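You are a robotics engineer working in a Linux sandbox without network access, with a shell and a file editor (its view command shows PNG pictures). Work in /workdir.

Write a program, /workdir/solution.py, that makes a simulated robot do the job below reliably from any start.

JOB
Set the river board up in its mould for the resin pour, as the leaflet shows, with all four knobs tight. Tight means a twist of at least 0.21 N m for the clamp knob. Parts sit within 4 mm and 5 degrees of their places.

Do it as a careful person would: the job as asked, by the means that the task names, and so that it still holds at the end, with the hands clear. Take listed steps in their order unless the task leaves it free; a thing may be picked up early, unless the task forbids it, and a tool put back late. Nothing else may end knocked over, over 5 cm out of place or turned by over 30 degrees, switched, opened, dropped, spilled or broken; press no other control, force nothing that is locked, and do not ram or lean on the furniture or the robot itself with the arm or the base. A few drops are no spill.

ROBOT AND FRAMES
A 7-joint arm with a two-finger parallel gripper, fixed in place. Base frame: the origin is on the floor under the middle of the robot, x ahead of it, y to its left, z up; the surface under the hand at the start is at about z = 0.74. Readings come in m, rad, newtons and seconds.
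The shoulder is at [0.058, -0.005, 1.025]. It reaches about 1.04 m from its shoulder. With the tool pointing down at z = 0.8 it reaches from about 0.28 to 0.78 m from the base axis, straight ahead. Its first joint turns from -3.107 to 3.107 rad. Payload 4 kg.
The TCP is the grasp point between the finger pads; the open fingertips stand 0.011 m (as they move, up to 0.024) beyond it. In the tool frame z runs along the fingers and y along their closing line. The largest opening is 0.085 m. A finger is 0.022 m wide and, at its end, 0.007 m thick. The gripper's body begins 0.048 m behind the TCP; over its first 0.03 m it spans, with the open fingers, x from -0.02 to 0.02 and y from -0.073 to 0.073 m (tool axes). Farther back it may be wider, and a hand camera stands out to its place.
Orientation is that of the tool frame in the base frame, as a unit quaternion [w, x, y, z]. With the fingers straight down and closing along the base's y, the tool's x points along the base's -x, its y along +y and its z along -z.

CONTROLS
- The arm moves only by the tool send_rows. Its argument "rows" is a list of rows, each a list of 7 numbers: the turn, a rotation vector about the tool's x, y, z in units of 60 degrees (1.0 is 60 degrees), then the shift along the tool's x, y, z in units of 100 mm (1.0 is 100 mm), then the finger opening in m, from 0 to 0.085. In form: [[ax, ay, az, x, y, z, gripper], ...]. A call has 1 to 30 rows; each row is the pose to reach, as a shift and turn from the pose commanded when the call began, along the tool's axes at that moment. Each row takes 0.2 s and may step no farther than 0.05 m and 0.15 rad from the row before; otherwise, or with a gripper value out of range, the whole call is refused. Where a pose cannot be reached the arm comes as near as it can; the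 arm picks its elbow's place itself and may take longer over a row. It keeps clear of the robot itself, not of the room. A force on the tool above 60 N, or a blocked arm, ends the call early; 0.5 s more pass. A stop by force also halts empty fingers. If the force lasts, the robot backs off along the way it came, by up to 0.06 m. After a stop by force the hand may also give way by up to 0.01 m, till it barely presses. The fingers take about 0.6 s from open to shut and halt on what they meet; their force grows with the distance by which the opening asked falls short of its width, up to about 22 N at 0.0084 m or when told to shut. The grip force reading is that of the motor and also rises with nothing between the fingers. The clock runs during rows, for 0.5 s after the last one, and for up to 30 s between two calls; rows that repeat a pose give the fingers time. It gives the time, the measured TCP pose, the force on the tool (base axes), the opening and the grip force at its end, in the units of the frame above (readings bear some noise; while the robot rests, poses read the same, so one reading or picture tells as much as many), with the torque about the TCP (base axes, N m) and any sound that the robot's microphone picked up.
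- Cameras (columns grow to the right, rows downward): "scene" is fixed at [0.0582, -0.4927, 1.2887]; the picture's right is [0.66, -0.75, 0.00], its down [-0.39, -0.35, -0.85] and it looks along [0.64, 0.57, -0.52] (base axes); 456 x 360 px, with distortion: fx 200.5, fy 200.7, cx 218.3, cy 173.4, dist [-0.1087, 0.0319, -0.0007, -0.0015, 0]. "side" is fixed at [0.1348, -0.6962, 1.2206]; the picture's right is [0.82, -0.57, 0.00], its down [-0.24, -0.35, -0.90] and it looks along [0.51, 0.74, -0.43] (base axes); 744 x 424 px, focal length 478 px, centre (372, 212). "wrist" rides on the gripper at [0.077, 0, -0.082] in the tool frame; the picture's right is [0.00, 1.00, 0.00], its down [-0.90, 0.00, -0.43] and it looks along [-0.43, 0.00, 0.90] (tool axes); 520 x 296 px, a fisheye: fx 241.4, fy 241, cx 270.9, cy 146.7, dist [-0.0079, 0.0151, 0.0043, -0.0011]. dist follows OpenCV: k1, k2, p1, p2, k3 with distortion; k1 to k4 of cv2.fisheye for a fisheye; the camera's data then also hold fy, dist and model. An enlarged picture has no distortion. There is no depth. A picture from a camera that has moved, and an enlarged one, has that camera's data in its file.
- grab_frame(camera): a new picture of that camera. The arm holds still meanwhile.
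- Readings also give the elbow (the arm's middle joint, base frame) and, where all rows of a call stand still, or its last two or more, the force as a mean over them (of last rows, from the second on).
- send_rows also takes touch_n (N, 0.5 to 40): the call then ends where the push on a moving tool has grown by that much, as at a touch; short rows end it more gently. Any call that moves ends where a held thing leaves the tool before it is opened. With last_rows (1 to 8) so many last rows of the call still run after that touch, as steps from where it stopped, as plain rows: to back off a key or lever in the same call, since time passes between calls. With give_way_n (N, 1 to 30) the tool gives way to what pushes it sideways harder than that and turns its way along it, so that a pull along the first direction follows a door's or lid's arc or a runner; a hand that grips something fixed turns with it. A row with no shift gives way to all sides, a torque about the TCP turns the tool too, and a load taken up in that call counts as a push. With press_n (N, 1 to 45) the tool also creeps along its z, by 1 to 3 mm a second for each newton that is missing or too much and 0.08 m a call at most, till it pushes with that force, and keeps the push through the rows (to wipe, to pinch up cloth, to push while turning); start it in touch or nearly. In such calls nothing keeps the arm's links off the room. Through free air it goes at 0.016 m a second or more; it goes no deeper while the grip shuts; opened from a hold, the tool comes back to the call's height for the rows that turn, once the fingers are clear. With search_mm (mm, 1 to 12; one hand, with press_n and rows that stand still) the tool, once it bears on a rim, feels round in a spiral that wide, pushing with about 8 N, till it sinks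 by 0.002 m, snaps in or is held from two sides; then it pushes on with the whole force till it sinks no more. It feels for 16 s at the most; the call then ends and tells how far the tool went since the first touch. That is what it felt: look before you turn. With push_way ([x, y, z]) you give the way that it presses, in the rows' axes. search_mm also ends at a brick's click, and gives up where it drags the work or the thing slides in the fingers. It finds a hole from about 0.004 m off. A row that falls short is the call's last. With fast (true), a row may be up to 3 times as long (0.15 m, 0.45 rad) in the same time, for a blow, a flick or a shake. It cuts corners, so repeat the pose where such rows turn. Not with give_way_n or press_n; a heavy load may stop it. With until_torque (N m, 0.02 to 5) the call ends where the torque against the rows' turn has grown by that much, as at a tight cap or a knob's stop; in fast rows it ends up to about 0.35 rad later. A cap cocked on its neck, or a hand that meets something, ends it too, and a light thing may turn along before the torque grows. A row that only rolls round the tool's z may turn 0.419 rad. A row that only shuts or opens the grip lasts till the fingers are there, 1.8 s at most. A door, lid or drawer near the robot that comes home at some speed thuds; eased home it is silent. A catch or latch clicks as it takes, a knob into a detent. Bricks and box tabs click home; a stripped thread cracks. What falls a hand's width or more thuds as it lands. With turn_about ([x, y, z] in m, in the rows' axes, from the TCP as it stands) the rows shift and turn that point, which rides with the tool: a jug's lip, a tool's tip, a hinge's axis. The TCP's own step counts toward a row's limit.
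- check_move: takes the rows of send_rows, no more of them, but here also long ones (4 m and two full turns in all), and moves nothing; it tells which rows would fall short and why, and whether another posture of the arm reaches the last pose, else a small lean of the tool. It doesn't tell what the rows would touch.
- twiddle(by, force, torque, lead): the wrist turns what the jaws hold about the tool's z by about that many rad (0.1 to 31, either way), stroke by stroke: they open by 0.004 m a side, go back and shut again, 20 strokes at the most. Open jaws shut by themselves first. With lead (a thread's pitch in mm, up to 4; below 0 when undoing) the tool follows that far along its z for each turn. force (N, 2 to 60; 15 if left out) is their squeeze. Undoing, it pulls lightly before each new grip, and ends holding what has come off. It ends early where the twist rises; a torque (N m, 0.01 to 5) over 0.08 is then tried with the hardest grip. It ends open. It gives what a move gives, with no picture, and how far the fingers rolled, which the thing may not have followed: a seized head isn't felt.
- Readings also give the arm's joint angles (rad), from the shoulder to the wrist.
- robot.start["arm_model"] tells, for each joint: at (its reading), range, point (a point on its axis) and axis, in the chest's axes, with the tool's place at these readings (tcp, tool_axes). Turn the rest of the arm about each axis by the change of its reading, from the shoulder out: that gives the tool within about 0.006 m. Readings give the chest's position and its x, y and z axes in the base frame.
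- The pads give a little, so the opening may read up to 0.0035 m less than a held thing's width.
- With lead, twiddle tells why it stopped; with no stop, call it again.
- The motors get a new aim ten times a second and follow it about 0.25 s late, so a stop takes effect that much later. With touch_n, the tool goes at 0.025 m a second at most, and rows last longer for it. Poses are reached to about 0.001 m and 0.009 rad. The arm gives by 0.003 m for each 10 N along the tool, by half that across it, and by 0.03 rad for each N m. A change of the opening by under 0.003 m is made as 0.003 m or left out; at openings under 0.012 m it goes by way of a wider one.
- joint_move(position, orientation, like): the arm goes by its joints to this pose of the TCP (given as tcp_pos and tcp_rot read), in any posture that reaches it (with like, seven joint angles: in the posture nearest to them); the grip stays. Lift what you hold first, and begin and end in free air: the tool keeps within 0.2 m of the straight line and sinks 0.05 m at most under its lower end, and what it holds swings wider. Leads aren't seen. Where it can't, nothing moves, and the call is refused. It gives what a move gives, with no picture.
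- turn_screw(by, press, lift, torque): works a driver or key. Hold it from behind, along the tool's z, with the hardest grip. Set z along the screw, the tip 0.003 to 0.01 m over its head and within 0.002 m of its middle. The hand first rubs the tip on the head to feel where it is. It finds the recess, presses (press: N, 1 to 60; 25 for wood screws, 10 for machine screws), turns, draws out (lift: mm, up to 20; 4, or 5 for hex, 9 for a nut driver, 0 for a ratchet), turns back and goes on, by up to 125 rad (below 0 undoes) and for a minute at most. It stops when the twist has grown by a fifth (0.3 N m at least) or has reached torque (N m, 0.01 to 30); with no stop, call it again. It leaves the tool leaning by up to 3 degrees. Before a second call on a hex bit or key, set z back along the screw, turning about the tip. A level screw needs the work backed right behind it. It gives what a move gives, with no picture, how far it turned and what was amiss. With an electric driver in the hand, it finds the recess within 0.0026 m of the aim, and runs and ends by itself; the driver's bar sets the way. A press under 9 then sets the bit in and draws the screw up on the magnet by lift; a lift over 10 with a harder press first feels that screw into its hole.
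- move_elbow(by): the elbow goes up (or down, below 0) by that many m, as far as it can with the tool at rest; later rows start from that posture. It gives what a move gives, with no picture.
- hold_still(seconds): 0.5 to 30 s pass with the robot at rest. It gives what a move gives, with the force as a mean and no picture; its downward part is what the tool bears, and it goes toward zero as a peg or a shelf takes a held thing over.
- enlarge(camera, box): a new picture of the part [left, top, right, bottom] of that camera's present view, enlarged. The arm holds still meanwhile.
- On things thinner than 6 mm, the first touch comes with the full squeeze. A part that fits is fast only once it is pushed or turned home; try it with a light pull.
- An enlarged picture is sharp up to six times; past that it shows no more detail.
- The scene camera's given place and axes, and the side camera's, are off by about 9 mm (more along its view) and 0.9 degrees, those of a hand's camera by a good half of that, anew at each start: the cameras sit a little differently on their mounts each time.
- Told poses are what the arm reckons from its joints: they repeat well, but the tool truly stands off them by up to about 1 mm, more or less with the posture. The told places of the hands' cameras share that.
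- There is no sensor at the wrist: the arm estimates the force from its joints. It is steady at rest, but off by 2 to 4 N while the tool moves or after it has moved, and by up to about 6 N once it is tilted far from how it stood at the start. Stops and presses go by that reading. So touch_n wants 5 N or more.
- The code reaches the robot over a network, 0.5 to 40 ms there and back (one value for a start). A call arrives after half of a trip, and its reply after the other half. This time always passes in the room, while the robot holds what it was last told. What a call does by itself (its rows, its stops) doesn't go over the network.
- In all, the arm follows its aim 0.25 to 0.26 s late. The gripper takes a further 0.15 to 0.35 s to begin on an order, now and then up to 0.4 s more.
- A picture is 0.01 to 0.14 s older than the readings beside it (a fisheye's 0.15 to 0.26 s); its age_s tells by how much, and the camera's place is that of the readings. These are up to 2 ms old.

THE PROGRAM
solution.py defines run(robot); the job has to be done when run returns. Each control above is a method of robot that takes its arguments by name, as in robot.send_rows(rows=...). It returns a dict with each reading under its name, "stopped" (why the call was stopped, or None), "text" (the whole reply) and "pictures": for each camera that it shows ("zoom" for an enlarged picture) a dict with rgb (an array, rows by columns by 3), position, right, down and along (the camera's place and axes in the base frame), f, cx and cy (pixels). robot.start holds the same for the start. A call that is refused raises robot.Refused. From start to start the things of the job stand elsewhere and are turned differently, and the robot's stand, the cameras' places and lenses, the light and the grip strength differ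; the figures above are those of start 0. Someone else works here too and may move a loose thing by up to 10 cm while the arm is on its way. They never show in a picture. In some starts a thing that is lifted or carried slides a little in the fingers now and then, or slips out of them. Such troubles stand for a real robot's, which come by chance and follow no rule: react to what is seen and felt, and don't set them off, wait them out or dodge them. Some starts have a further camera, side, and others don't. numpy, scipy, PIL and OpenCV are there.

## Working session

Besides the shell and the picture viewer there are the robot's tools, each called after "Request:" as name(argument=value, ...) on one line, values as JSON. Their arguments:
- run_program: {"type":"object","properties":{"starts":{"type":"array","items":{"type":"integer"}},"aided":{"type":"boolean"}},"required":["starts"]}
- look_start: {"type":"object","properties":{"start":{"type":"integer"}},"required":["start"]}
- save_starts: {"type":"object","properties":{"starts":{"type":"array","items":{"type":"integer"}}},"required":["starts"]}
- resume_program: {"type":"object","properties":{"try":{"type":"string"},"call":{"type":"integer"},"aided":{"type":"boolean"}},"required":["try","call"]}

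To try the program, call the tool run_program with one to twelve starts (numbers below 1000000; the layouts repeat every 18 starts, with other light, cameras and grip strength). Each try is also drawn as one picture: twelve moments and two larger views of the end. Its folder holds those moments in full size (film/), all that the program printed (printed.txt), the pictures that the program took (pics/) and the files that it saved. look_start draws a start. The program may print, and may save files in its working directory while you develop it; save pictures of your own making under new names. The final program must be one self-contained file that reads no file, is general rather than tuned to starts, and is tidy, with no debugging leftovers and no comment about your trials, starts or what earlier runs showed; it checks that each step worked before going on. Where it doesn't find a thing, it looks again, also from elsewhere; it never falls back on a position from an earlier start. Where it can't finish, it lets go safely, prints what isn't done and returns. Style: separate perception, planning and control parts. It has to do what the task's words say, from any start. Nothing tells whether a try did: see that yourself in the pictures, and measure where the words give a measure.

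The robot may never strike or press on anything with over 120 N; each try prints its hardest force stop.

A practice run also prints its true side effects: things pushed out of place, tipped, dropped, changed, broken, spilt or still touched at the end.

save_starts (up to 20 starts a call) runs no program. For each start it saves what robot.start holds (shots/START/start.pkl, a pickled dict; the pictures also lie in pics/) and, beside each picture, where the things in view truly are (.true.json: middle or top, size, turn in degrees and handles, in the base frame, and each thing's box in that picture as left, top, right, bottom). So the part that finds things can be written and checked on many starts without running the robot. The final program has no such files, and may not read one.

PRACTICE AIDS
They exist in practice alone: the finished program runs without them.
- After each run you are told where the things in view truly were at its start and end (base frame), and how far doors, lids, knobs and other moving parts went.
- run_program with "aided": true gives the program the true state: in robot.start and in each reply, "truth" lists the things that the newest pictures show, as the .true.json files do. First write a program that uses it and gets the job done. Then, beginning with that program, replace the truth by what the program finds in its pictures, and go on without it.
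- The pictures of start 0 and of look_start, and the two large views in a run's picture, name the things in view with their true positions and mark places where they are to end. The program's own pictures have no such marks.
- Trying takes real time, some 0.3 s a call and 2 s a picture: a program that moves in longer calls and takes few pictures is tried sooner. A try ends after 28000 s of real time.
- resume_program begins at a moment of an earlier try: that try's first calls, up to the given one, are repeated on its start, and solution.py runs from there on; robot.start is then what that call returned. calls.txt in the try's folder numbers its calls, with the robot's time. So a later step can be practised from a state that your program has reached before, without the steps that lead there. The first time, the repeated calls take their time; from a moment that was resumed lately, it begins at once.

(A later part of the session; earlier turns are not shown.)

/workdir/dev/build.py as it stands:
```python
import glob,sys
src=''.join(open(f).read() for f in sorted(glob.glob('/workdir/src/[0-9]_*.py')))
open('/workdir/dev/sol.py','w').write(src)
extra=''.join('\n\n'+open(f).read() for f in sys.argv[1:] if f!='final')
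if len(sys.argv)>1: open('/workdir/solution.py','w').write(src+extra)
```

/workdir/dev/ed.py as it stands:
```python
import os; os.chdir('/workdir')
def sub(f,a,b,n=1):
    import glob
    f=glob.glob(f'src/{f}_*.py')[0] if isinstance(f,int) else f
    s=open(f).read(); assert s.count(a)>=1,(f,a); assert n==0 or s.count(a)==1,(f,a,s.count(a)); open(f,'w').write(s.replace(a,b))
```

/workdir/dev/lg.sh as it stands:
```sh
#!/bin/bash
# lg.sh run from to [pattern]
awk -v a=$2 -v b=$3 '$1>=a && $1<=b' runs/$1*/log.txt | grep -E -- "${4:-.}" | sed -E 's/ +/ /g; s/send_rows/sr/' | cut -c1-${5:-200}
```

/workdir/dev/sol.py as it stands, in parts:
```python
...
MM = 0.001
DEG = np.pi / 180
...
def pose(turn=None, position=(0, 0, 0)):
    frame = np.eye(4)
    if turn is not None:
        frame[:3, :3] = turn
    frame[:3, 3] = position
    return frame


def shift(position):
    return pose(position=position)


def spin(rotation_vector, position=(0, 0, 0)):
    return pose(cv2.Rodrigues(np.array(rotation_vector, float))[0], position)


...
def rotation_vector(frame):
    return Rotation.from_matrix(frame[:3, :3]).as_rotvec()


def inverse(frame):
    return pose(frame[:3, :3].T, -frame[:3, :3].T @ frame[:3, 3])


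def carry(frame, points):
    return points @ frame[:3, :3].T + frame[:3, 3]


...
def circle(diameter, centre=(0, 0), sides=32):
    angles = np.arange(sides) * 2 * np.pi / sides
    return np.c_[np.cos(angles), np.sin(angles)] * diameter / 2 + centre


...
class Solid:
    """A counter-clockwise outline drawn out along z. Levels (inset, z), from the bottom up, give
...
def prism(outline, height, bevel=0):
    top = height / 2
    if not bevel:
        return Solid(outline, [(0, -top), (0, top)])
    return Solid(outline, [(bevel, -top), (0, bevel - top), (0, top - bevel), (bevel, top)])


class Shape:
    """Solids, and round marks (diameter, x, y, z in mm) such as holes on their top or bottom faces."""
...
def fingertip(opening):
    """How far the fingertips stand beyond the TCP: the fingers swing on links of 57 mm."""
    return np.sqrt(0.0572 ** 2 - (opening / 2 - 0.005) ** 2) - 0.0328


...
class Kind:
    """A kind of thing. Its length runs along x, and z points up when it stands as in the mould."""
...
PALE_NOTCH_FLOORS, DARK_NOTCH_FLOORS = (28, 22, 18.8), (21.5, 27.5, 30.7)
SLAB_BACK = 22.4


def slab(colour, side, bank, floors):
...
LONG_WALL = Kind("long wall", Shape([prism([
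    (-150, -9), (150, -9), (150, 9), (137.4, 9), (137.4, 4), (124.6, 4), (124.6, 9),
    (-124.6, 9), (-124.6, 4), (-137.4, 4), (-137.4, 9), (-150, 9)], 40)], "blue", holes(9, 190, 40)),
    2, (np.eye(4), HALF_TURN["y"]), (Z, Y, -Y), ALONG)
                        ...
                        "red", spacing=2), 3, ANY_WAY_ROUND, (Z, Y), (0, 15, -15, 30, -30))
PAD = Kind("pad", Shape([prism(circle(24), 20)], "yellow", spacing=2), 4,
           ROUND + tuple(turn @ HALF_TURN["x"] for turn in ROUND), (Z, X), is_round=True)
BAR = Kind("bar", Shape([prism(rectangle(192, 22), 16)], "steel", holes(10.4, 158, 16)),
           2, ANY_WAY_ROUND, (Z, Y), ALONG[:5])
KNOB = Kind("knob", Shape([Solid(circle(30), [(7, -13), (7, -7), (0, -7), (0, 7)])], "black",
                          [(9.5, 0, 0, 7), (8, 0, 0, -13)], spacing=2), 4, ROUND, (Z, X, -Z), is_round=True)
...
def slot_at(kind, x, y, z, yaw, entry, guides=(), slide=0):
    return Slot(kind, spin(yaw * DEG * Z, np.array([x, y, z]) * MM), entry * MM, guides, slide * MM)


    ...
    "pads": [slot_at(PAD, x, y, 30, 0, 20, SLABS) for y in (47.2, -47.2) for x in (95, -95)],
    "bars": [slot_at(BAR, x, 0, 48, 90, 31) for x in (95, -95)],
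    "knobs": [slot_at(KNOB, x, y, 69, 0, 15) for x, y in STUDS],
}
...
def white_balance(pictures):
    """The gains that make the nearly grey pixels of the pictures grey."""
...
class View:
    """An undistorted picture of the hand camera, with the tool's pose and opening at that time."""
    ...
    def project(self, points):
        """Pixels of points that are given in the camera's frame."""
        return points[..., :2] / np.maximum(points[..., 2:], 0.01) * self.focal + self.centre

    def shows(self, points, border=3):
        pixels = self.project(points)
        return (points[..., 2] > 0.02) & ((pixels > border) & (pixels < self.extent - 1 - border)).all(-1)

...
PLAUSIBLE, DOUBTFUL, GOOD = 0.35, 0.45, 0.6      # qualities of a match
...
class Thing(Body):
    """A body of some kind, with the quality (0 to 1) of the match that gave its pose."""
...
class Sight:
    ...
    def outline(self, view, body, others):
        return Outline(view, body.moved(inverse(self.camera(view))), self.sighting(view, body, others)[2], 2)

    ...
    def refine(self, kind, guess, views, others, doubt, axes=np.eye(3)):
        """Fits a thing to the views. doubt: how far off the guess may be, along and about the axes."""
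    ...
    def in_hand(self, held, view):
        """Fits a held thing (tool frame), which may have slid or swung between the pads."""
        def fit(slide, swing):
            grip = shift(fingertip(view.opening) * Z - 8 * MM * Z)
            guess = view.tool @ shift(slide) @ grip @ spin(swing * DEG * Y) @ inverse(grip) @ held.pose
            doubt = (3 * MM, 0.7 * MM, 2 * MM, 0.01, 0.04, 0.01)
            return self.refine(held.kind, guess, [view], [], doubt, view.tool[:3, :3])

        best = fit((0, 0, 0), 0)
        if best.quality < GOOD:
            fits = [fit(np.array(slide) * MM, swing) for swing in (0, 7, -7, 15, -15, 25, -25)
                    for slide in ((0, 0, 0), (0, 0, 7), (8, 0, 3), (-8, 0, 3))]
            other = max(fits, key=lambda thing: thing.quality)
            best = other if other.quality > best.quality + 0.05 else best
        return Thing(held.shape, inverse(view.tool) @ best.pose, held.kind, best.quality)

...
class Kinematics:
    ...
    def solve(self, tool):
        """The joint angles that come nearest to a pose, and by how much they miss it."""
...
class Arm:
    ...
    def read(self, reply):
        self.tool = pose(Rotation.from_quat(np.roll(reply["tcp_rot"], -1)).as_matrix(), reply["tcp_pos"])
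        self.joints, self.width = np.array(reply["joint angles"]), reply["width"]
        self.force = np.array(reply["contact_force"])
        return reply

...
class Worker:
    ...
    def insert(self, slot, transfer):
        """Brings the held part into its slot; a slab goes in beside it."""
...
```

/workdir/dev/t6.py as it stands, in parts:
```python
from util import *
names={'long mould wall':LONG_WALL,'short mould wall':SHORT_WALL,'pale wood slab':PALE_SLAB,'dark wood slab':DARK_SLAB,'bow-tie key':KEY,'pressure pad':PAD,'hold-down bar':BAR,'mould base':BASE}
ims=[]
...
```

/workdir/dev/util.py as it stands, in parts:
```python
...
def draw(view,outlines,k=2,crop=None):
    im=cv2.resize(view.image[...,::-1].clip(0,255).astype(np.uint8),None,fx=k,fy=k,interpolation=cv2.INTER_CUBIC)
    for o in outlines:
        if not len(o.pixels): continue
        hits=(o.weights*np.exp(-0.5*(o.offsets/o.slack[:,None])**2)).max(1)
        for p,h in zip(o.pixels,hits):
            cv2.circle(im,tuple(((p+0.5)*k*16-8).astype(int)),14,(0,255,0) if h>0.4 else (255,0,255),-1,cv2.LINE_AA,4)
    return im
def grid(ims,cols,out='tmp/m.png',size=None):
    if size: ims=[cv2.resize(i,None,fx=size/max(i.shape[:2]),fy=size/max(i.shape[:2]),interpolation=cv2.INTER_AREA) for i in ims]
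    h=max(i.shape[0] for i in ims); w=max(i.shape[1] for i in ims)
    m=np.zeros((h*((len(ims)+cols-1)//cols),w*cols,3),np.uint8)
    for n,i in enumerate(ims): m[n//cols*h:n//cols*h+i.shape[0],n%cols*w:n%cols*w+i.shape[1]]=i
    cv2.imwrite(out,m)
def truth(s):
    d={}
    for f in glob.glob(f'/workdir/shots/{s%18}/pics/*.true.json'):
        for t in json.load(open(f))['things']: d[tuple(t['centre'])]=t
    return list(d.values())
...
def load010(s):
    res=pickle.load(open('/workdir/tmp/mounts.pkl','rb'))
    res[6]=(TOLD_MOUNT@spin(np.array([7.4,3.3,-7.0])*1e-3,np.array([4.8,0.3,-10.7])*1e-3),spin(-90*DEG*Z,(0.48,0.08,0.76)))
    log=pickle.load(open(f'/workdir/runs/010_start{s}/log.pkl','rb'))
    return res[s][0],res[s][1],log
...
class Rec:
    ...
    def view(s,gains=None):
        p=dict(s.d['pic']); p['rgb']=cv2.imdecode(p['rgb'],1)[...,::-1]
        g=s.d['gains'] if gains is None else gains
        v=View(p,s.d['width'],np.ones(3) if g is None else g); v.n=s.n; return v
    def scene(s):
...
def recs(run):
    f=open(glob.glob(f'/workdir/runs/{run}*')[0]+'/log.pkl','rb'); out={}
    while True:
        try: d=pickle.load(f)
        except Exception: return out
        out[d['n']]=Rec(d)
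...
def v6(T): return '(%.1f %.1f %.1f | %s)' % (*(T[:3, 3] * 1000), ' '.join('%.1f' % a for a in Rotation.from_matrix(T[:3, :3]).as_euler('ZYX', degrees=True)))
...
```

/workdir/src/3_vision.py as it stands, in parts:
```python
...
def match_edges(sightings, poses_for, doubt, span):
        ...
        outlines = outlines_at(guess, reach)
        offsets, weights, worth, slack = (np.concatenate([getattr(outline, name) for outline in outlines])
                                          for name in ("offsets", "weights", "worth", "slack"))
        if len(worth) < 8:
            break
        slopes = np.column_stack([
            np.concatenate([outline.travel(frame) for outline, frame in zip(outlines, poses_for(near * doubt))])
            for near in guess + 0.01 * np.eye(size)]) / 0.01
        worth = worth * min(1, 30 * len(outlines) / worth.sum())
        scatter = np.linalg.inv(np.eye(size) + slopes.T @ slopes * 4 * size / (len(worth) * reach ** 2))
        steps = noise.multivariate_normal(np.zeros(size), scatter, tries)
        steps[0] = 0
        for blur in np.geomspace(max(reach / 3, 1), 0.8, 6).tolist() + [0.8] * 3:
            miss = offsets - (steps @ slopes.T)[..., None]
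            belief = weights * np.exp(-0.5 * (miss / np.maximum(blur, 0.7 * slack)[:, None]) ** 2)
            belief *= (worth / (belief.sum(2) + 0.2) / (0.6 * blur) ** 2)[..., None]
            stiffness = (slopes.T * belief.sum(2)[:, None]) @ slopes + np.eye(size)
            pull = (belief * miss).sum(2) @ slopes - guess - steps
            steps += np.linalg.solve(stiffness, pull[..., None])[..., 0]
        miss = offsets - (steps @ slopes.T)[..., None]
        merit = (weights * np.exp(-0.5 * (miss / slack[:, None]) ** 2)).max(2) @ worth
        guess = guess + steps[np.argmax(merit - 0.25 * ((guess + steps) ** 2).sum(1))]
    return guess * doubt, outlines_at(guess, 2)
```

```bash
cd /workdir && python - <<'EOF'
import sys; sys.path.insert(0,'dev')
from util import *
mounts=pickle.load(open('tmp/mounts2.pkl','rb'))
ims=[]
im=cv2.imread('runs/013_start0/pics/503_zoom.png'); print(im.shape); ims.append(cv2.resize((255*(im/255)**0.6).astype(np.uint8),None,fx=300/im.shape[1],fy=300/im.shape[1]))
for s,p in ((1,(0.538,-0.453)),(6,(0.344,-0.386))):
    M,B,log=load010(s); M=mounts[s][0]
    print(s,[l['tag'] for l in log])
    g=white_balance([l['pic'] for l in log if l['tag']=='s'])
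    V=[View(l['pic'],l['width'],g) for l in log]
    c=[(np.linalg.norm(carry(inverse(v.tool@M),np.r_[p,0.76])),v) for v in V if v.shows(carry(inverse(v.tool@M),np.r_[p,0.76]),25)]
    for d,v in sorted(c,key=lambda x:x[0])[:3]:
        u=v.project(carry(inverse(v.tool@M),np.r_[p,0.76])).astype(int); r=25
        im=255*(v.image[...,::-1].clip(0,255)/255)**0.6
        ims.append(cv2.resize(im[u[1]-r:u[1]+r,u[0]-r:u[0]+r].astype(np.uint8),(300,300),interpolation=cv2.INTER_CUBIC)); print(d, d/v.focal*1000)
grid(ims,4)
EOF
```

```text
(424, 744, 3)
1 ['s', 's', 's', 's', 's', 's', 's', 'b', 'b', 'b', 'b', 'f', 'f', 'f', 'f']
0.43733467962795997 1.1727934556931081
0.48398748581375817 1.2979015441505986
6 ['s', 's', 's', 's', 's', 's', 's', 'b', 'b', 'b', 'b', 'f', 'f', 'f', 'f']
0.4659201065255607 1.2494505404278915
0.49067581601018917 1.3158375328779546
```

View /workdir/tmp/m.png

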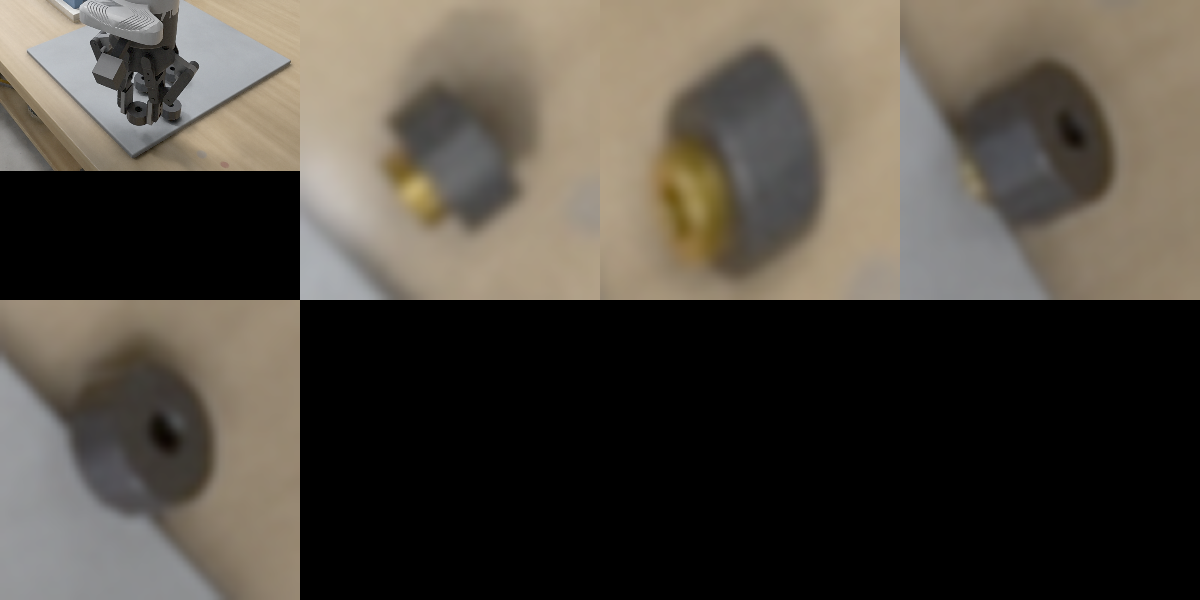

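```bash
cd /workdir && cat dev/exp_survey.py | head -40; cat dev/t7.py; grep -h calibrate runs/01[12]*/log.txt | cut -c1-200; python - <<'EOF'
import sys; sys.path.insert(0,'dev')
from util import *
mounts=pickle.load(open('tmp/mounts2.pkl','rb'))
for s,m in mounts.items():
    t=[t for t in truth(s) if t['name']=='mould base'][0]
    print(s,v6(m[0]),v6(m[1]) if len(m)>1 else '',t['centre'],t['yaw'])
EOF
```

```text
def run(robot):
    import builtins
    a=A(robot); pr=builtins.print
    out=open('log.txt','w'); builtins.print=lambda *x,**k: pr(*x,file=out)
    try:
        def campose(az,r,z,pitch,yaw=0):
            R=down(az+yaw,pitch); c=np.array([0.06+r*np.cos(az),r*np.sin(az),z])
            return pose(R,c-R@MOUNT[:3,3])
        def shot(box,tag):
            a.still(0.6)
            r=robot.enlarge(camera='wrist',box=box)
            a.log.append(dict(tag=tag,pic=r['pictures']['zoom'],T=a.T.copy(),C=a.C.copy(),q=a.q.copy(),width=a.last['width']))
        first=True
        for az,r,p in [(-35,.47,10),(-42,.66,18),(-12,.66,18),(18,.66,18),(48,.66,18),(45,.47,10),(5,.47,10)]:
            T=campose(np.radians(az),r,1.19,np.radians(p))
            if first: a.jump(T); first=False
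            else: a.go(T)
            shot([140,0,400,190],'s')
        b=[t for t in robot.start['truth'] if t['name']=='mould base'][0]
        P=np.array(b['centre']); P[2]=0.76; yaw=np.radians(b['yaw'])
        if abs(yaw)<0.5: yaw-=np.pi/2
        a.jump(a.view(P,0.33,yaw+np.pi/2,0.0,0.2)); shot([140,0,400,200],'b')
        a.go(a.view(P,0.29,yaw+np.pi,0.1,0.15)); shot([140,0,400,220],'b')
        a.go(a.view(P,0.29,yaw+np.pi/2,0.3,0.2)); shot([110,0,430,240],'b')
        a.go(a.view(P,0.29,yaw,0.1,0.15)); shot([140,0,400,220],'b')
        a.go(pose(down(yaw),P+down(yaw)[:,0]*0.07+[0,0,0.12])); shot([130,60,410,296],'f')
        a.go(a.C,g=0.03,hold=3); shot([150,60,390,296],'f')
        if int(abs(P[0])*1000)%3==0:
            a.go(a.C,g=0.055,hold=3); shot([150,60,390,296],'f')
            a.go(a.C,g=0.014,hold=3); shot([150,60,390,296],'f')
    finally:
        a.save(); builtins.print=pr; out.close()
from util import *
import sol
# calibrate with fingers + one base view, then measure leaflet / trays
res={}
old=pickle.load(open('tmp/mounts.pkl','rb'))
for s in (1,2,5,6,10,13,14,16):
    M0,B,log=load010(s); vb=views010(log,'b')[0]; vf=views010(log,'f')[0]
    M=TOLD_MOUNT; pads=gripper(vf.opening)[:2]
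    def S(M): return [(vf,p.shape,[b.moved(inverse(M)) for b in gripper(vf.opening)[2:]]) for p in pads]
    for d,span in ((.006,45),(.003,12)):
        x,O=match_edges(S(M),lambda x:[inverse(nudge(M,x))@p.pose for p in pads],[d]*3+[.004]*3,span); M=nudge(M,x)
    Sg=Sight(0.74); Sg.mount=M
    Bt=Sg.refine(BASE,B,[vb],[],[.006]*3+[.012]*2+[.02]).pose
    B0=pose(align(Bt[:3,2],Z)[:3,:3]@Bt[:3,:3],Bt[:3,3])
    for span in (10,3):
        x,O=match_edges(S(M)+[Sg.sighting(vb,Body(BASE.shape,B0),[])],lambda x:[inverse(nudge(M,x[:6]))@p.pose for p in pads]+[inverse(vb.tool@nudge(M,x[:6]))@nudge(B0,np.r_[x[6:9],0,0,x[9]])],[.002]*3+[.01]*3+[.004]*3+[.01],span)
        M=nudge(M,x[:6]); B0=nudge(B0,np.r_[x[6:9],0,0,x[9]])
    print(s,np.round([o.score() for o in O],2),vec(M@inverse(M0)).round(1),(B0[:3,3]*1000).round(1),white_balance([l['pic'] for l in log]).round(2))
    res[s]=(M,B0)
pickle.dump(res,open('tmp/mounts2.pkl','wb'))
  70   99.6   < calibrate [base(650.6 79.2 758.5 | 88.6 0.2 -0.1)q0.35 v67 v70] -> base(650.6 84.5 759.1 | 88.9 -0.0 0.0)q0.86 0.3s
  27   39.1   < calibrate  -> base(650.6 84.3 759.1 | 88.9 -0.0 0.0)q0.87 
  27   39.0   < calibrate  -> base(501.5 86.1 760.0 | 0.5 -0.0 0.0)q0.84 
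1 (76.5 -4.7 -87.8 | 90.3 -0.2 -25.4) (629.6 30.6 759.3 | -90.0 -0.0 -0.0) [0.63, 0.03, 0.785] -90.0
2 (71.4 -4.3 -84.9 | 90.1 0.0 -25.6) (529.7 129.7 759.3 | -90.0 0.0 -0.0) [0.53, 0.13, 0.785] -90.0
5 (81.7 2.6 -82.2 | 90.2 0.4 -25.8) (548.9 131.6 760.2 | -90.8 -0.0 -0.0) [0.548, 0.131, 0.785] -91.0
6 (81.6 5.4 -91.9 | 89.8 -0.0 -25.2) (480.2 80.1 759.6 | -90.0 -0.0 -0.0) [0.48, 0.08, 0.785] -90.0
10 (76.0 -0.9 -87.8 | 90.2 -0.1 -25.1) (430.4 80.9 759.9 | -90.0 0.0 0.0) [0.43, 0.08, 0.785] -90.0
13 (77.1 0.8 -79.8 | 90.4 -0.1 -26.2) (436.9 230.9 759.6 | -89.4 -0.0 -0.0) [0.438, 0.23, 0.785] -89.0
14 (76.9 3.2 -72.7 | 90.0 -0.3 -26.3) (501.4 86.3 759.8 | 0.5 -0.0 0.0) [0.501, 0.086, 0.785] 0.0
16 (77.4 -2.6 -80.0 | 90.1 -0.3 -25.5) (579.4 229.5 759.5 | -90.0 0.0 -0.0) [0.58, 0.23, 0.785] -90.0
```

```bash
cd /workdir && for r in 012_start0 012_start14; do dev/lg.sh $r 0 900 'in_hand|< lower|< check_slot' 150 | sed -E 's/< check_slot slot [a-z ]*//; s/^[0-9]* [0-9.]* //' | awk '{printf "%s%s", $0, ($0 ~ /^\[/ ? "\n" : " ; ")}' | sed 's/< in_hand -> //g; s/< lower ->/L/g' | cut -c1-260; done; grep -h 'in_hand.*pad' runs/012*/log.txt | awk '{print $1}' | tr '\n' ' '
```

```text
84.8 long wall(19.8 -0.0 19.7 | -0.0 0.6 180.0)q0.94  ; 91.2 L 0.0005  ; 98.6 [ 0. 79.] -> long wall(730.2 83.3 780.0 | 89.0 -0.0 0.0)q0.78  ; 125.6 long wall(0.2 -0.0 19.5 | 0.2 -14.7 179.8)q0.91  ; 131.9 L 0.0002  ; 140.9 [ 0. -79.] -> long wall(571.6 85.9 7
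101.8 long wall(0.4 -0.0 19.4 | -180.0 -0.3 -180.0)q0.90  ; 108.0 L 0.0008  ; 113.6 [ 0. 79.] -> long wall(501.3 165.5 780.7 | -179.3 0.0 0.1)q0.73  ; 136.9 long wall(-0.2 0.1 19.3 | 0.1 0.4 -180.0)q0.90  ; 141.0 L 0.0565  ; 154.9 [ 0. -79.] -> long wall(502.5
305 330 355 380 296 322 348 376 403 431 
```

```bash
cd /workdir && cat > dev/sm.py <<'EOF'
# sm.py run [from] : one line per fill attempt
import sys,re,glob
for d in sorted(glob.glob(f'/workdir/runs/{sys.argv[1]}*')):
    out=[]; lo=int(sys.argv[2]) if len(sys.argv)>2 else 0; hi=int(sys.argv[3]) if len(sys.argv)>3 else 1e9
    for l in open(d+'/log.txt'):
        m=re.match(r'\s*(\d+)\s+([\d.]+)\s+(.*)',l)
        if not m or not lo<=int(m[1])<=hi: continue
        n,t=m[1],m[3]
        num=lambda s:[float(x) for x in re.findall(r'-?\d+\.?\d*',s)]
        if t.startswith('> fill'): out.append('\n'+n+' '+t.split('slot ')[1].split('[')[0]+':')
        elif t.startswith('> pick'): v=num(t.split('pickup[')[1]); g=v; out.append('P')
        elif t.startswith('> set_down'): out.append('SET')
        elif t.startswith('< in_hand'): v=num(t.split('(')[1]); out.append('h%s(%.1f %.1f p%.0f q%.2f)'%(n,*v[0:3:2],v[4],v[6]))
        elif t.startswith('< lower'): out.append('L%.1f'%(num(t)[0]*1000))
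        elif 'search_mm' in t: out.append('feel'+('+' if 'it sank' in t else '-'))
        elif t.startswith('. twiddle'): out.append('tw%.1f%s'%(num(t.split('fingers rolled')[1])[0],'!' if 'stopped:' in t else ''))
        elif t.startswith('< check_slot'): out.append('chk%s q%.2f'%(n,num(t.split(')q')[1])[0]))
        elif t.startswith('! ') and t.split()[1] in('fill','recover'): out.append('!!'+t[2:])
        elif t.startswith('review') and 'gone []' not in t: out.append('gone'+n)
        elif t.startswith('> survey'): out.append('SURVEY')
        elif t.startswith('Traceback'): out.append('TRACEBACK')
    print(d.split('/')[-1],' '.join(out))
EOF
python dev/sm.py 012; python - <<'EOF'
import sys; sys.path.insert(0,'dev')
from util import *
ims=[]
for run,ns in (('012_start0',(305,330,355,380)),('012_start14',(296,322,348,376))):
    R=recs(run)
    for n in ns:
        sc=R[n].scene(); v=R[n].view(); t=Thing(PAD.shape,v.tool@sc.held.pose,PAD)
        o=sc.sight.outline(v,t,[]); v.image=255*(v.image.clip(0,255)/255)**0.6
        im=draw(v,[o],2.5); c=(o.pixels.mean(0)*2.5).astype(int); ims.append(im[c[1]-140:c[1]+140,c[0]-140:c[0]+140])
grid(ims,4)
EOF
```

```text
012_start0 
27 long wall: P h44(19.8 19.7 p1 q0.94) L0.5 chk52 q0.78 
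52 long wall: P h70(0.2 19.5 p-15 q0.91) L0.2 chk78 q0.81 
78 short wall: P h95(-1.8 18.8 p-0 q0.74) L23.8 feel- h103(-1.0 17.7 p15 q0.77) L0.7 chk112 q0.89 
112 short wall: P h129(-0.3 18.5 p-0 q0.75) L20.4 feel- h137(0.3 17.1 p15 q0.78) L1.7 chk145 q0.81 
145 pale slab: P h163(22.5 16.5 p-0 q0.75) L1.5 chk180 q0.84 
180 dark slab: P h198(-23.8 15.7 p-0 q0.79) L1.2 chk213 q0.83 
213 key: P h230(-1.1 20.6 p-1 q0.89) L-0.4 chk238 q0.77 
238 key: P h255(-1.7 20.8 p-2 q0.82) L-0.5 chk263 q0.78 
263 key: P h280(-1.5 19.1 p-1 q0.84) L-0.7 chk288 q0.74 
288 pad: P h305(-3.6 21.3 p-0 q0.59) L-2.2 chk313 q0.80 
313 pad: P h330(-3.3 20.7 p-0 q0.59) L-2.0 chk338 q0.76 
338 pad: P h355(-1.8 20.1 p-8 q0.48) L-1.3 chk363 q0.79 
363 pad: P h380(-2.5 20.7 p-0 q0.57) L-1.6 chk388 q0.78 
388 bar: P h405(-0.6 20.6 p-0 q0.90) L14.8 feel+ chk414 q0.71 
414 bar: P h431(-0.1 21.3 p0 q0.91) L8.3 feel+ !!fill the mould isn't where it was 
442 bar: !!fill there is no way to take the bar 
471 bar: gone477 !!fill there is no way to look at that place 
500 bar: !!fill there is no way to look at that place
012_start14 
27 long wall: P h46(0.4 19.4 p-0 q0.90) L0.8 chk54 q0.73 
54 long wall: P h71(-0.2 19.3 p0 q0.90) L56.5 feel+ chk80 q0.84 
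80 short wall: P h98(-0.1 18.1 p1 q0.73) L39.6 feel+ chk108 q0.87 
108 short wall: P h127(0.1 24.0 p14 q0.84) L37.2 feel+ chk136 q0.79 
136 pale slab: P h153(22.7 15.8 p-0 q0.72) L1.4 chk168 q0.82 
168 dark slab: P h185(-24.8 15.0 p-0 q0.73) L0.9 chk200 q0.85 
200 key: P h217(-1.4 15.9 p-1 q0.80) L0.6 chk225 q0.74 
225 key: P h243(-0.6 18.1 p-0 q0.78) L1.1 chk252 q0.71 
252 key: P h270(-0.9 19.5 p1 q0.81) L0.2 chk278 q0.71 
278 pad: P h296(-3.0 20.1 p-2 q0.69) L-1.4 chk304 q0.40 
304 pad: P h322(-1.9 19.4 p-1 q0.61) L-1.0 chk330 q0.74 
330 pad: P h348(-2.7 19.1 p-2 q0.72) L-0.8 chk356 q0.26 !!fill the pad doesn't sit in its place 
358 pad: P h376(-1.9 19.8 p-1 q0.67) L-0.8 chk384 q0.83 !!fill the pad doesn't sit in its place 
386 pad: P h403(-2.7 20.7 p-1 q0.67) L-1.0 chk411 q0.24 !!fill the pad doesn't sit in its place 
413 pad: P h431(-2.0 31.7 p-14 q0.60) L-0.8 chk441 q0.82 !!fill the pad doesn't sit in its place
```

View /workdir/tmp/m.png

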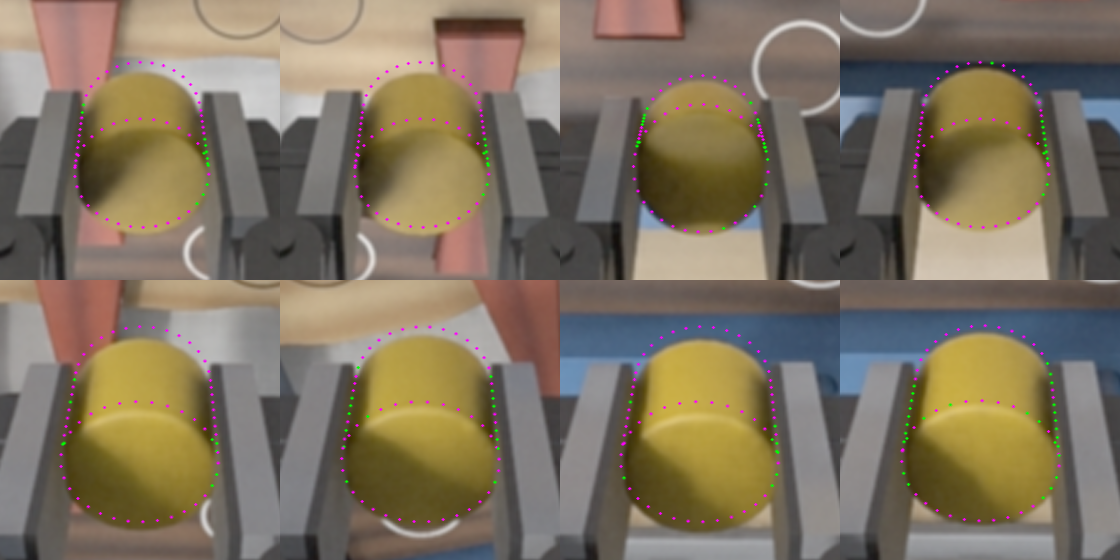

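```bash
cd /workdir && python - <<'EOF'
import sys; sys.path.insert(0,'dev')
from util import *
ims=[]
for run,ns in (('012_start0',(305,330,355,380)),('012_start14',(296,322,348,376))):
    R=recs(run); al=sorted(R)
    for n in ns[:3]:
        i=al.index(n); sc=R[al[i-1]].scene(); V=[R[m].view() for m in al[i-3:i]]
        pad=min((t for t in sc.loose if t.kind is PAD),key=lambda t:np.linalg.norm(t.position-V[2].tool[:3,3]))
        tr=min((t for t in R[al[i-1]].truth if t['name']=='pressure pad'),key=lambda t:np.linalg.norm(t['centre']-pad.position))
        line=f"{n} {np.array(tr['centre'])*1000} tool {V[2].tool[:3,3]*1000}"
        print(line)
        for d,h,b in ((24,20,0),(24,20,1),(24,20,1.8),(23.4,20,1),(24,19,1)):
            K=Kind('pad',Shape([prism(circle(d),h,b)],'yellow',spacing=2))
            f=sc.sight.refine(K,pad.pose,V,[],(0.0015,0.0015,0.002,1e-3,1e-3,1e-3))
            f1=sc.sight.refine(K,pad.pose,V[2:],[],(0.0015,0.0015,0.0001,1e-3,1e-3,1e-3))
            s2=R[n].scene(); v=R[n].view()
            g=s2.sight.refine(K,v.tool@s2.held.pose,[v],[],(0.002,0.0007,0.002,1e-3,1e-3,1e-3),v.tool[:3,:3])
            print('   ',d,h,b,(f.position*1000).round(1),'%.2f'%f.quality,(f1.position*1000).round(1),'%.2f'%f1.quality,((inverse(v.tool)@g.pose-s2.held.pose)[:3,3]*1000).round(1),'%.2f'%g.quality)
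        o=sc.sight.outline(V[2],pad,[]); im=draw(V[2],[o],4); c=(o.pixels.mean(0)*4).astype(int); ims.append(im[c[1]-150:c[1]+150,c[0]-150:c[0]+150])
grid(ims,3)
EOF
```

```text
305 [ 630. -352.  758.] tool [ 630.616 -351.918  825.801]
    24 20 0 [ 629.7 -351.1  757.4] 0.70 [ 629.2 -351.1  757. ] 0.66 [-3.5  0.   2.2] 0.58
    24 20 1 [ 629.7 -351.2  757.9] 0.74 [ 629.2 -351.   757. ] 0.71 [-1.4  0.  -0.8] 0.54
    24 20 1.8 [ 629.8 -351.2  758.4] 0.74 [ 629. -351.  757.] 0.63 [ 0.9 -0.2 -4.1] 0.52
    23.4 20 1 [ 629.8 -351.2  758.5] 0.75 [ 629.2 -351.   757. ] 0.60 [ 0.   0.  -2.7] 0.55
    24 19 1 [ 629.8 -351.2  758.2] 0.75 [ 629.1 -351.   757. ] 0.68 [ 0.  -0.1 -2.9] 0.52
330 [ 575. -352.  758.] tool [ 575.49  -351.389  826.353]
    24 20 0 [ 574.7 -351.2  757.7] 0.69 [ 574.5 -351.2  757.5] 0.68 [-3.3 -0.   1.6] 0.59
    24 20 1 [ 574.8 -351.3  758.2] 0.73 [ 574.5 -351.2  757.6] 0.75 [-1.3  0.  -1.3] 0.57
    24 20 1.8 [ 574.8 -351.3  758.7] 0.72 [ 574.4 -351.1  757.6] 0.66 [ 1.1 -0.4 -4.8] 0.59
    23.4 20 1 [ 574.8 -351.3  758.8] 0.75 [ 574.5 -351.2  757.6] 0.64 [ 0.1 -0.  -3.2] 0.59
    24 19 1 [ 574.8 -351.3  758.5] 0.73 [ 574.4 -351.2  757.6] 0.70 [ 0.  -0.1 -3.2] 0.53
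355 [ 745. -328.  758.] tool [ 730.616 -318.537  824.402]
    24 20 0 [ 744.5 -327.3  757.8] 0.71 [ 744.5 -327.3  757.6] 0.74 [-1.7  0.   1.1] 0.48
    24 20 1 [ 744.6 -327.4  758.3] 0.73 [ 744.4 -327.3  757.6] 0.78 [-0.4 -0.  -0.9] 0.45
    24 20 1.8 [ 744.6 -327.4  759. ] 0.75 [ 744.3 -327.3  757.6] 0.77 [ 0.5 -0.  -2.4] 0.46
    23.4 20 1 [ 744.6 -327.4  759.4] 0.78 [ 744.4 -327.3  757.7] 0.75 [ 1.1 -0.  -3. ] 0.46
    24 19 1 [ 744.6 -327.4  758.8] 0.74 [ 744.4 -327.3  757.6] 0.77 [ 0.2 -0.  -1.8] 0.46
296 [ 663. -372.  758.] tool [ 665.57  -370.923  825.976]
    24 20 0 [ 664.1 -371.3  758.3] 0.68 [ 663.6 -371.5  758.1] 0.74 [-3.1 -0.1  1.1] 0.65
    24 20 1 [ 664.1 -371.4  758.8] 0.73 [ 663.6 -371.5  758.1] 0.79 [-1.  -0.  -1.6] 0.61
    24 20 1.8 [ 664.1 -371.4  759.4] 0.70 [ 663.5 -371.5  758.2] 0.60 [ 1.8  0.5 -5. ] 0.61
    23.4 20 1 [ 664.1 -371.4  759.3] 0.67 [ 663.6 -371.6  758.2] 0.63 [ 0.3  0.  -3.1] 0.64
    24 19 1 [ 664.2 -371.4  759.1] 0.72 [ 663.6 -371.5  758.2] 0.69 [ 1.   0.5 -4.1] 0.63
322 [ 475. -352.  758.] tool [ 477.389 -351.011  826.445]
    24 20 0 [ 476.2 -351.4  758.1] 0.67 [ 476.  -351.1  757.8] 0.68 [-2.1 -0.1  0.7] 0.58
    24 20 1 [ 476.2 -351.5  758.7] 0.71 [ 476.  -351.   757.9] 0.68 [-0.   0.1 -1.9] 0.54
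    24 20 1.8 [ 476.3 -351.5  759.2] 0.69 [ 475.3 -350.6  757.8] 0.62 [-1.6 -0.1  1.7] 0.50
    23.4 20 1 [ 476.3 -351.5  759.2] 0.68 [ 475.9 -351.   757.9] 0.54 [ 1.4  0.2 -3.5] 0.56
    24 19 1 [ 476.2 -351.5  759. ] 0.70 [ 475.8 -350.9  757.9] 0.64 [ 1.1  0.3 -3.3] 0.52
348 [ 540. -373.  758.] tool [ 542.314 -372.345  825.056]
    24 20 0 [ 541.1 -372.5  757.9] 0.69 [ 540.1 -372.9  757. ] 0.77 [-2.7 -0.1  0.2] 0.67
    24 20 1 [ 541.1 -372.5  758.4] 0.71 [ 540.  -372.9  757.1] 0.66 [-0.5  0.2 -2.6] 0.63
    24 20 1.8 [ 541.1 -372.5  758.8] 0.67 [ 539.2 -372.5  757.1] 0.54 [-1.9 -0.   0.6] 0.51
    23.4 20 1 [ 541.1 -372.5  758.9] 0.67 [ 539.9 -372.6  757.1] 0.50 [ 0.7  0.1 -4. ] 0.66
    24 19 1 [ 541.1 -372.5  758.7] 0.69 [ 539.9 -372.8  757.1] 0.54 [ 1.   0.4 -4.4] 0.66
```

View /workdir/tmp/m.png

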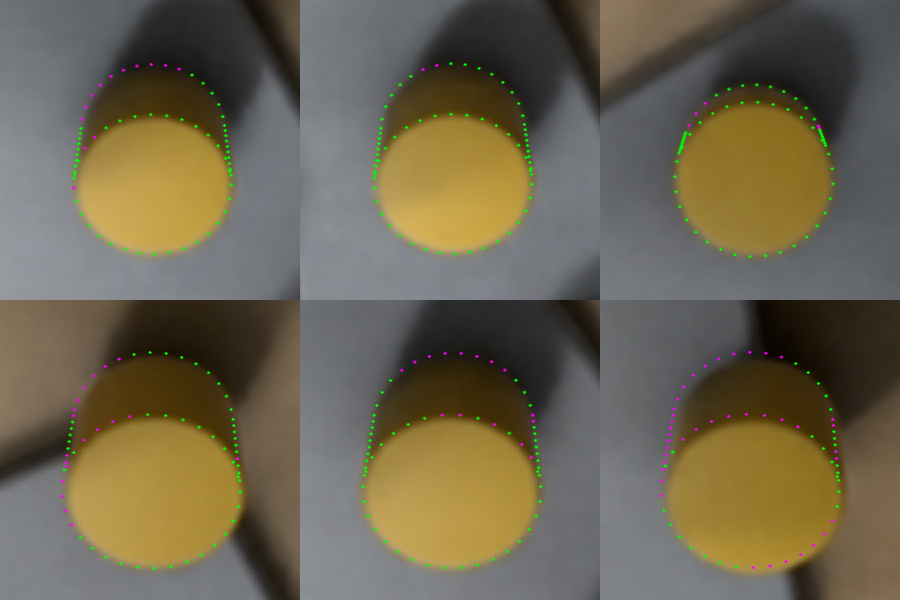

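```bash
cd /workdir && python - <<'EOF'
import sys; sys.path.insert(0,'dev')
from ed import *
# models
sub(2,'Shape([prism(circle(24), 20)], "yellow"','Shape([prism(circle(24), 20, 0.8)], "yellow"')
sub(2,'Solid(circle(30), [(7, -13), (7, -7), (0, -7), (0, 7)])','Solid(circle(29.4), [(6.7, -13), (6.7, -7), (0, -7), (0, 7)])')
sub(2,'slot_at(BAR, x, 0, 48, 90, 31)','slot_at(BAR, x, 0, 48, 90, 31, (LONG_WALL,))')
sub(2,'slot_at(KNOB, x, y, 69, 0, 15)','slot_at(KNOB, x, y, 69, 0, 15, (LONG_WALL,))')
sub(2,'SLAB_BACK = 22.4\n','SLAB_BACK = 22.4\nTHREAD_PITCH, THREAD_LENGTH = 1.25, 8.5\n')
# vision: nuisance
s=open('src/3_vision.py').read()
a=s.index("        worth = worth * min(1, 30"); b=s.index("    return guess * doubt, outlines_at")
s=s[:a]+'''        # One more unknown: all edges may lie a little inside or outside the shape's.
        slopes, prior, eye = np.c_[slopes, 0.6 * slack], np.r_[guess, 0], np.eye(size + 1)
        worth = worth * min(1, 30 * len(outlines) / worth.sum())
        scatter = np.linalg.inv(eye + slopes.T @ slopes * 4 * size / (len(worth) * reach ** 2))
        steps = noise.multivariate_normal(np.zeros(size + 1), scatter, tries)
        steps[0] = 0
        for blur in np.geomspace(max(reach / 3, 1), 0.8, 6).tolist() + [0.8] * 3:
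            miss = offsets - (steps @ slopes.T)[..., None]
            belief = weights * np.exp(-0.5 * (miss / np.maximum(blur, 0.7 * slack)[:, None]) ** 2)
            belief *= (worth / (belief.sum(2) + 0.2) / (0.6 * blur) ** 2)[..., None]
            stiffness = (slopes.T * belief.sum(2)[:, None]) @ slopes + eye
            pull = (belief * miss).sum(2) @ slopes - prior - steps
            steps += np.linalg.solve(stiffness, pull[..., None])[..., 0]
        miss = offsets - (steps @ slopes.T)[..., None]
        merit = (weights * np.exp(-0.5 * (miss / slack[:, None]) ** 2)).max(2) @ worth
        guess = guess + steps[np.argmax(merit - 0.25 * ((prior + steps) ** 2).sum(1)), :size]
'''+s[b:]
open('src/3_vision.py','w').write(s)
sub(4,'''        def fit(slide, swing):
            grip = shift(fingertip(view.opening) * Z - 8 * MM * Z)
            guess = view.tool @ shift(slide) @ grip @ spin(swing * DEG * Y) @ inverse(grip) @ held.pose
            doubt = (3 * MM, 0.7 * MM, 2 * MM, 0.01, 0.04, 0.01)
            return self.refine(held.kind, guess, [view], [], doubt, view.tool[:3, :3])

        best = fit((0, 0, 0), 0)
        if best.quality < GOOD:
            fits = [fit(np.array(slide) * MM, swing) for swing in (0, 7, -7, 15, -15, 25, -25)
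                    for slide in ((0, 0, 0), (0, 0, 7), (8, 0, 3), (-8, 0, 3))]
            other = max(fits, key=lambda thing: thing.quality)
            best = other if other.quality > best.quality + 0.05 else best
''','''        def fit(slide, swing, doubt):
            grip = shift(fingertip(view.opening) * Z - 8 * MM * Z)
            guess = view.tool @ shift(slide) @ grip @ spin(swing * DEG * Y) @ inverse(grip) @ held.pose
            return self.refine(held.kind, guess, [view], [], doubt, view.tool[:3, :3])

        best = fit((0, 0, 0), 0, (0.4 * MM, 0.3 * MM, 0.7 * MM, 0.003, 0.01, 0.005))
        if best.quality < 0.8:
            fits = [fit(np.array(slide) * MM, swing, (2 * MM, 0.3 * MM, 3 * MM, 0.005, 0.04, 0.005))
                    for swing in (0, 7, -7, 15, -15, 25, -25) for slide in ((0, 0, 0), (0, 0, 7), (8, 0, 3), (-8, 0, 3))]
            other = max(fits, key=lambda thing: thing.quality)
            best = other if other.quality > best.quality + 0.1 else best
''')
EOF
cat > dev/t10.py <<'EOF'
from util import *
import re
for run in sys.argv[1:]:
    R=recs(run); L=open(glob.glob(f'runs/{run}*')[0]+'/log.txt').read().split('\n')
    last=None
    for i,l in enumerate(L):
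        if '< in_hand' in l:
            n=int(l.split()[0]); sc=R[n].scene(); v=R[n].view(); h=sc.sight.in_hand(sc.held,v)
            d=h.pose@inverse(sc.held.pose)
            print(n,h.kind.name,((h.position-sc.held.position)*1000).round(1),np.degrees(rotation_vector(d)).round(1),'%.2f'%h.quality,end=' | ')
    print()
EOF
python dev/t10.py 012_start0 012_start14; dev/lg.sh 012_start0 288 303 'sr|pick' 170
```

```text
44 long wall [-0.3 -0.   0.1] [-0.   0.4 -0. ] 0.94 | 70 long wall [ 0.2 -0.1 -0. ] [-0.   0.2  0.2] 0.91 | 95 short wall [-1.1  0.  -1.9] [ 0.  -2.2  0.1] 0.79 | 103 short wall [ 0.8 -0.1 -1.5] [-0.1 14.2 -0.1] 0.76 | 129 short wall [-0.4  0.1 -0.2] [ 0.  -0.1 -0.2] 0.74 | 137 short wall [ 0.6 -0.1 -0.9] [-0.  15.4  0.2] 0.77 | 163 pale slab [-1.3  0.8 -0. ] [ 0.  -0.2  1. ] 0.74 | 198 dark slab [ 0.2 -0.1  0.5] [-0.   0.1  0.3] 0.79 | 230 key [-0.9 -0.1  1.1] [-0.  -1.4  0.1] 0.87 | 255 key [-1.5 -0.1  1.2] [-0.1 -1.9  0.1] 0.81 | 280 key [-1.  -0.1 -1.2] [-0.  -0.1  0.1] 0.75 | 305 pad [-0.8  0.  -1.6] [-0.  -0.1 -0. ] 0.54 | 330 pad [-0.8 -0.  -1.8] [-0.  -0.1 -0. ] 0.57 | 355 pad [-5.   0.   4.8] [ 0.1 13.1  0. ] 0.58 | 380 pad [-0.5 -0.  -1.2] [-0.  0. -0.] 0.56 | 405 bar [-0.6 -0.   0.6] [-0.  -0.2  0. ] 0.88 | 431 bar [-0.2 -0.   0.7] [-0.  -0.3  0. ] 0.87 | 
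46 long wall [ 0.3  0.  -0.4] [-0.   0.2 -0. ] 0.89 | 71 long wall [-0.3  0.1 -0.3] [0.  0.3 0.1] 0.90 | 98 short wall [-0.1 -0.1 -0.3] [-0.   0.6 -0.1] 0.71 | 127 short wall [ 0. -0. -0.] [-0.   0.2  0. ] 0.85 | 153 pale slab [-0.7  0.5 -1.3] [-0.1 -0.1  1.1] 0.42 | 185 dark slab [-0.8 -0.2 -0.1] [-0.  -0.3  0.3] 0.73 | 217 key [-1.4  0.  -3.2] [-0.  -1.  -0.1] 0.79 | 243 key [-0.4  0.1 -1.5] [ 0.  -0.1 -0.1] 0.77 | 270 key [-0.3  0.1 -0.7] [ 0.  -0.  -0.1] 0.72 | 296 pad [-0.7 -0.  -1.9] [ 0. -0.  0.] 0.61 | 322 pad [-0.4  0.1 -1.4] [ 0.1  0.  -0. ] 0.57 | 348 pad [-0.7  0.1 -2.3] [ 0.1 -0.1  0. ] 0.67 | 376 pad [-0.3  0.  -1.3] [ 0.1 -0.1  0. ] 0.62 | 403 pad [-0.4  0.1 -1.2] [ 0. -0. -0.] 0.58 | 431 pad [0.  0.2 0.1] [-0.  -0.1  0. ] 0.67 | 
 294 459.5 < transfer pad(629.8 -351.1 757.0 | -1.0 0.0 -0.0)q0.74 -> transfer[pickup[(0.0 -0.0 19.0 | -30.0 0.0 180.0) w23.9 b15 o45.9 c0.30] goal(697.9 -12.1 789.5 | 28
 294 459.5 > pick [pad(629.8 -351.1 757.0 | -1.0 0.0 -0.0)q0.74 pickup[(0.0 -0.0 19.0 | -30.0 0.0 180.0) w23.9 b15 o45.9 c0.30] [v291 v294]] 
 302 471.7 > insert [slot pad[95. 47.] transfer[pickup[(0.0 -0.0 19.0 | -30.0 0.0 180.0) w23.9 b15 o45.9 c0.30] goal(697.9 -12.1 789.5 | 28.9 -0.0 0.0) o29.9 c1.02]] 
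```

```bash
cd /workdir && for a in "012_start0 298 302" "012_start0 323 327" "012_start14 289 293" "012_start14 210 214"; do dev/lg.sh $a 'send_rows' 110; done; dev/lg.sh 012_start14 200 212 '> pick' 200; dev/lg.sh 012_start14 280 290 '> pick' 200
```

```text
 299 467.0 . sr 2 (630.7 -351.6 799.4 | -31.0 0.0 179.6) w46.4 F [0.2 1.7 0.4] q [0.2 0.8 1.2 0.1] 
 300 468.8 . sr 6 {'touch_n': 8} (630.4 -351.4 776.1 | -31.0 0.1 179.6) w46.4 F [-0.3 1.3 2.1] q [0.2 0.8 1.2 
 301 470.4 . sr 1 (630.4 -351.4 776.3 | -31.0 0.0 179.6) w23.8 F [-0.3 1.4 2.1] q [0.2 0.8 1.2 0.1] 
 302 471.7 . sr 3 (630.5 -351.2 801.3 | -31.0 0.0 179.6) w23.8 F [-0.1 1.1 1.4] q [0.2 0.8 1.2 0.1] 
 324 500.3 . sr 2 (575.5 -351.1 799.3 | -28.1 0.2 179.9) w37.4 F [-0.6 2.1 1.7] q [0.2 1.1 1.1 0.2] 
 325 502.0 . sr 6 {'touch_n': 8} (575.9 -351.2 776.6 | -28.1 0.1 179.9) w37.4 F [0.2 0.9 1.5] q [0.2 1.1 1. 0.
 326 503.2 . sr 1 (575.8 -351.1 776.2 | -27.5 0.1 179.9) w23.8 F [0.4 0.7 1.9] q [0.2 1.1 1. 0.2] 
 327 504.3 . sr 3 (575.4 -351.0 801.7 | -27.5 0.1 179.9) w23.8 F [-0.1 1.5 0. ] q [0.2 1.1 1.1 0.2] 
 289 453.4 . sr 2 (664.9 -370.6 799.6 | -25.7 -0.0 179.9) w46.0 F [-1.4 -0.2 0.6] q [-0.1 0.5 1.4 0.1] 
 290 455.1 . sr 6 {'touch_n': 8} (665.3 -370.7 776.7 | -25.7 -0.0 179.9) w46.0 F [-0.7 0.9 1.2] q [-0.1 0.5 1.
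 291 456.4 . sr 1 (665.3 -370.7 777.0 | -25.7 -0.0 179.9) w23.6 F [-0.8 0.8 1. ] q [-0.1 0.5 1.4 0.1] 
 292 457.5 . sr 3 (664.8 -370.3 801.6 | -25.5 0.0 180.0) w23.6 F [-1.1 1.4 1.9] q [-0.1 0.5 1.4 0.1] 
 293 462.1 . sr 20 (659.4 5.1 886.6 | 54.3 0.0 180.0) w23.6 F [-2.1 0.2 0.7] q [-0.3 1.1 1.2 0.8] 
 211 343.5 . sr 2 (390.3 -127.6 806.6 | 0.5 0.2 -180.0) w38.8 F [-1.3 -0.2 0.9] q [-0.3 2.1 0.5 0.1] 
 212 345.4 . sr 7 {'touch_n': 8} (389.8 -127.7 778.4 | 0.5 0.2 -180.0) w38.8 F [-1.4 -0.1 1.6] q [-0.2 2.1 0.4
 213 347.2 . sr 1 (390.4 -128.0 779.2 | 0.5 0.2 -180.0) w15.2 F [-1.1 1.1 3.1] q [-0.2 2.1 0.4 0.1] 
 214 348.4 . sr 3 (389.7 -128.1 805.6 | 0.5 0.2 -180.0) w15.2 F [-2.5 1.3 -0.1] q [-0.2 2.1 0.5 0.1] 
 206 336.9 > pick [key(390.4 -127.0 757.2 | -0.2 0.0 -0.0)q0.63 pickup[(0.0 0.0 19.3 | 0.0 0.0 180.0) w16.8 b20 o38.8 c0.00] [v203 v206]] 
 284 446.9 > pick [pad(664.2 -371.2 758.1 | 4.3 -0.0 -0.0)q0.76 pickup[(0.0 -0.0 19.0 | -30.0 0.0 180.0) w23.9 b15 o45.9 c0.30] [v281 v284]] 
```

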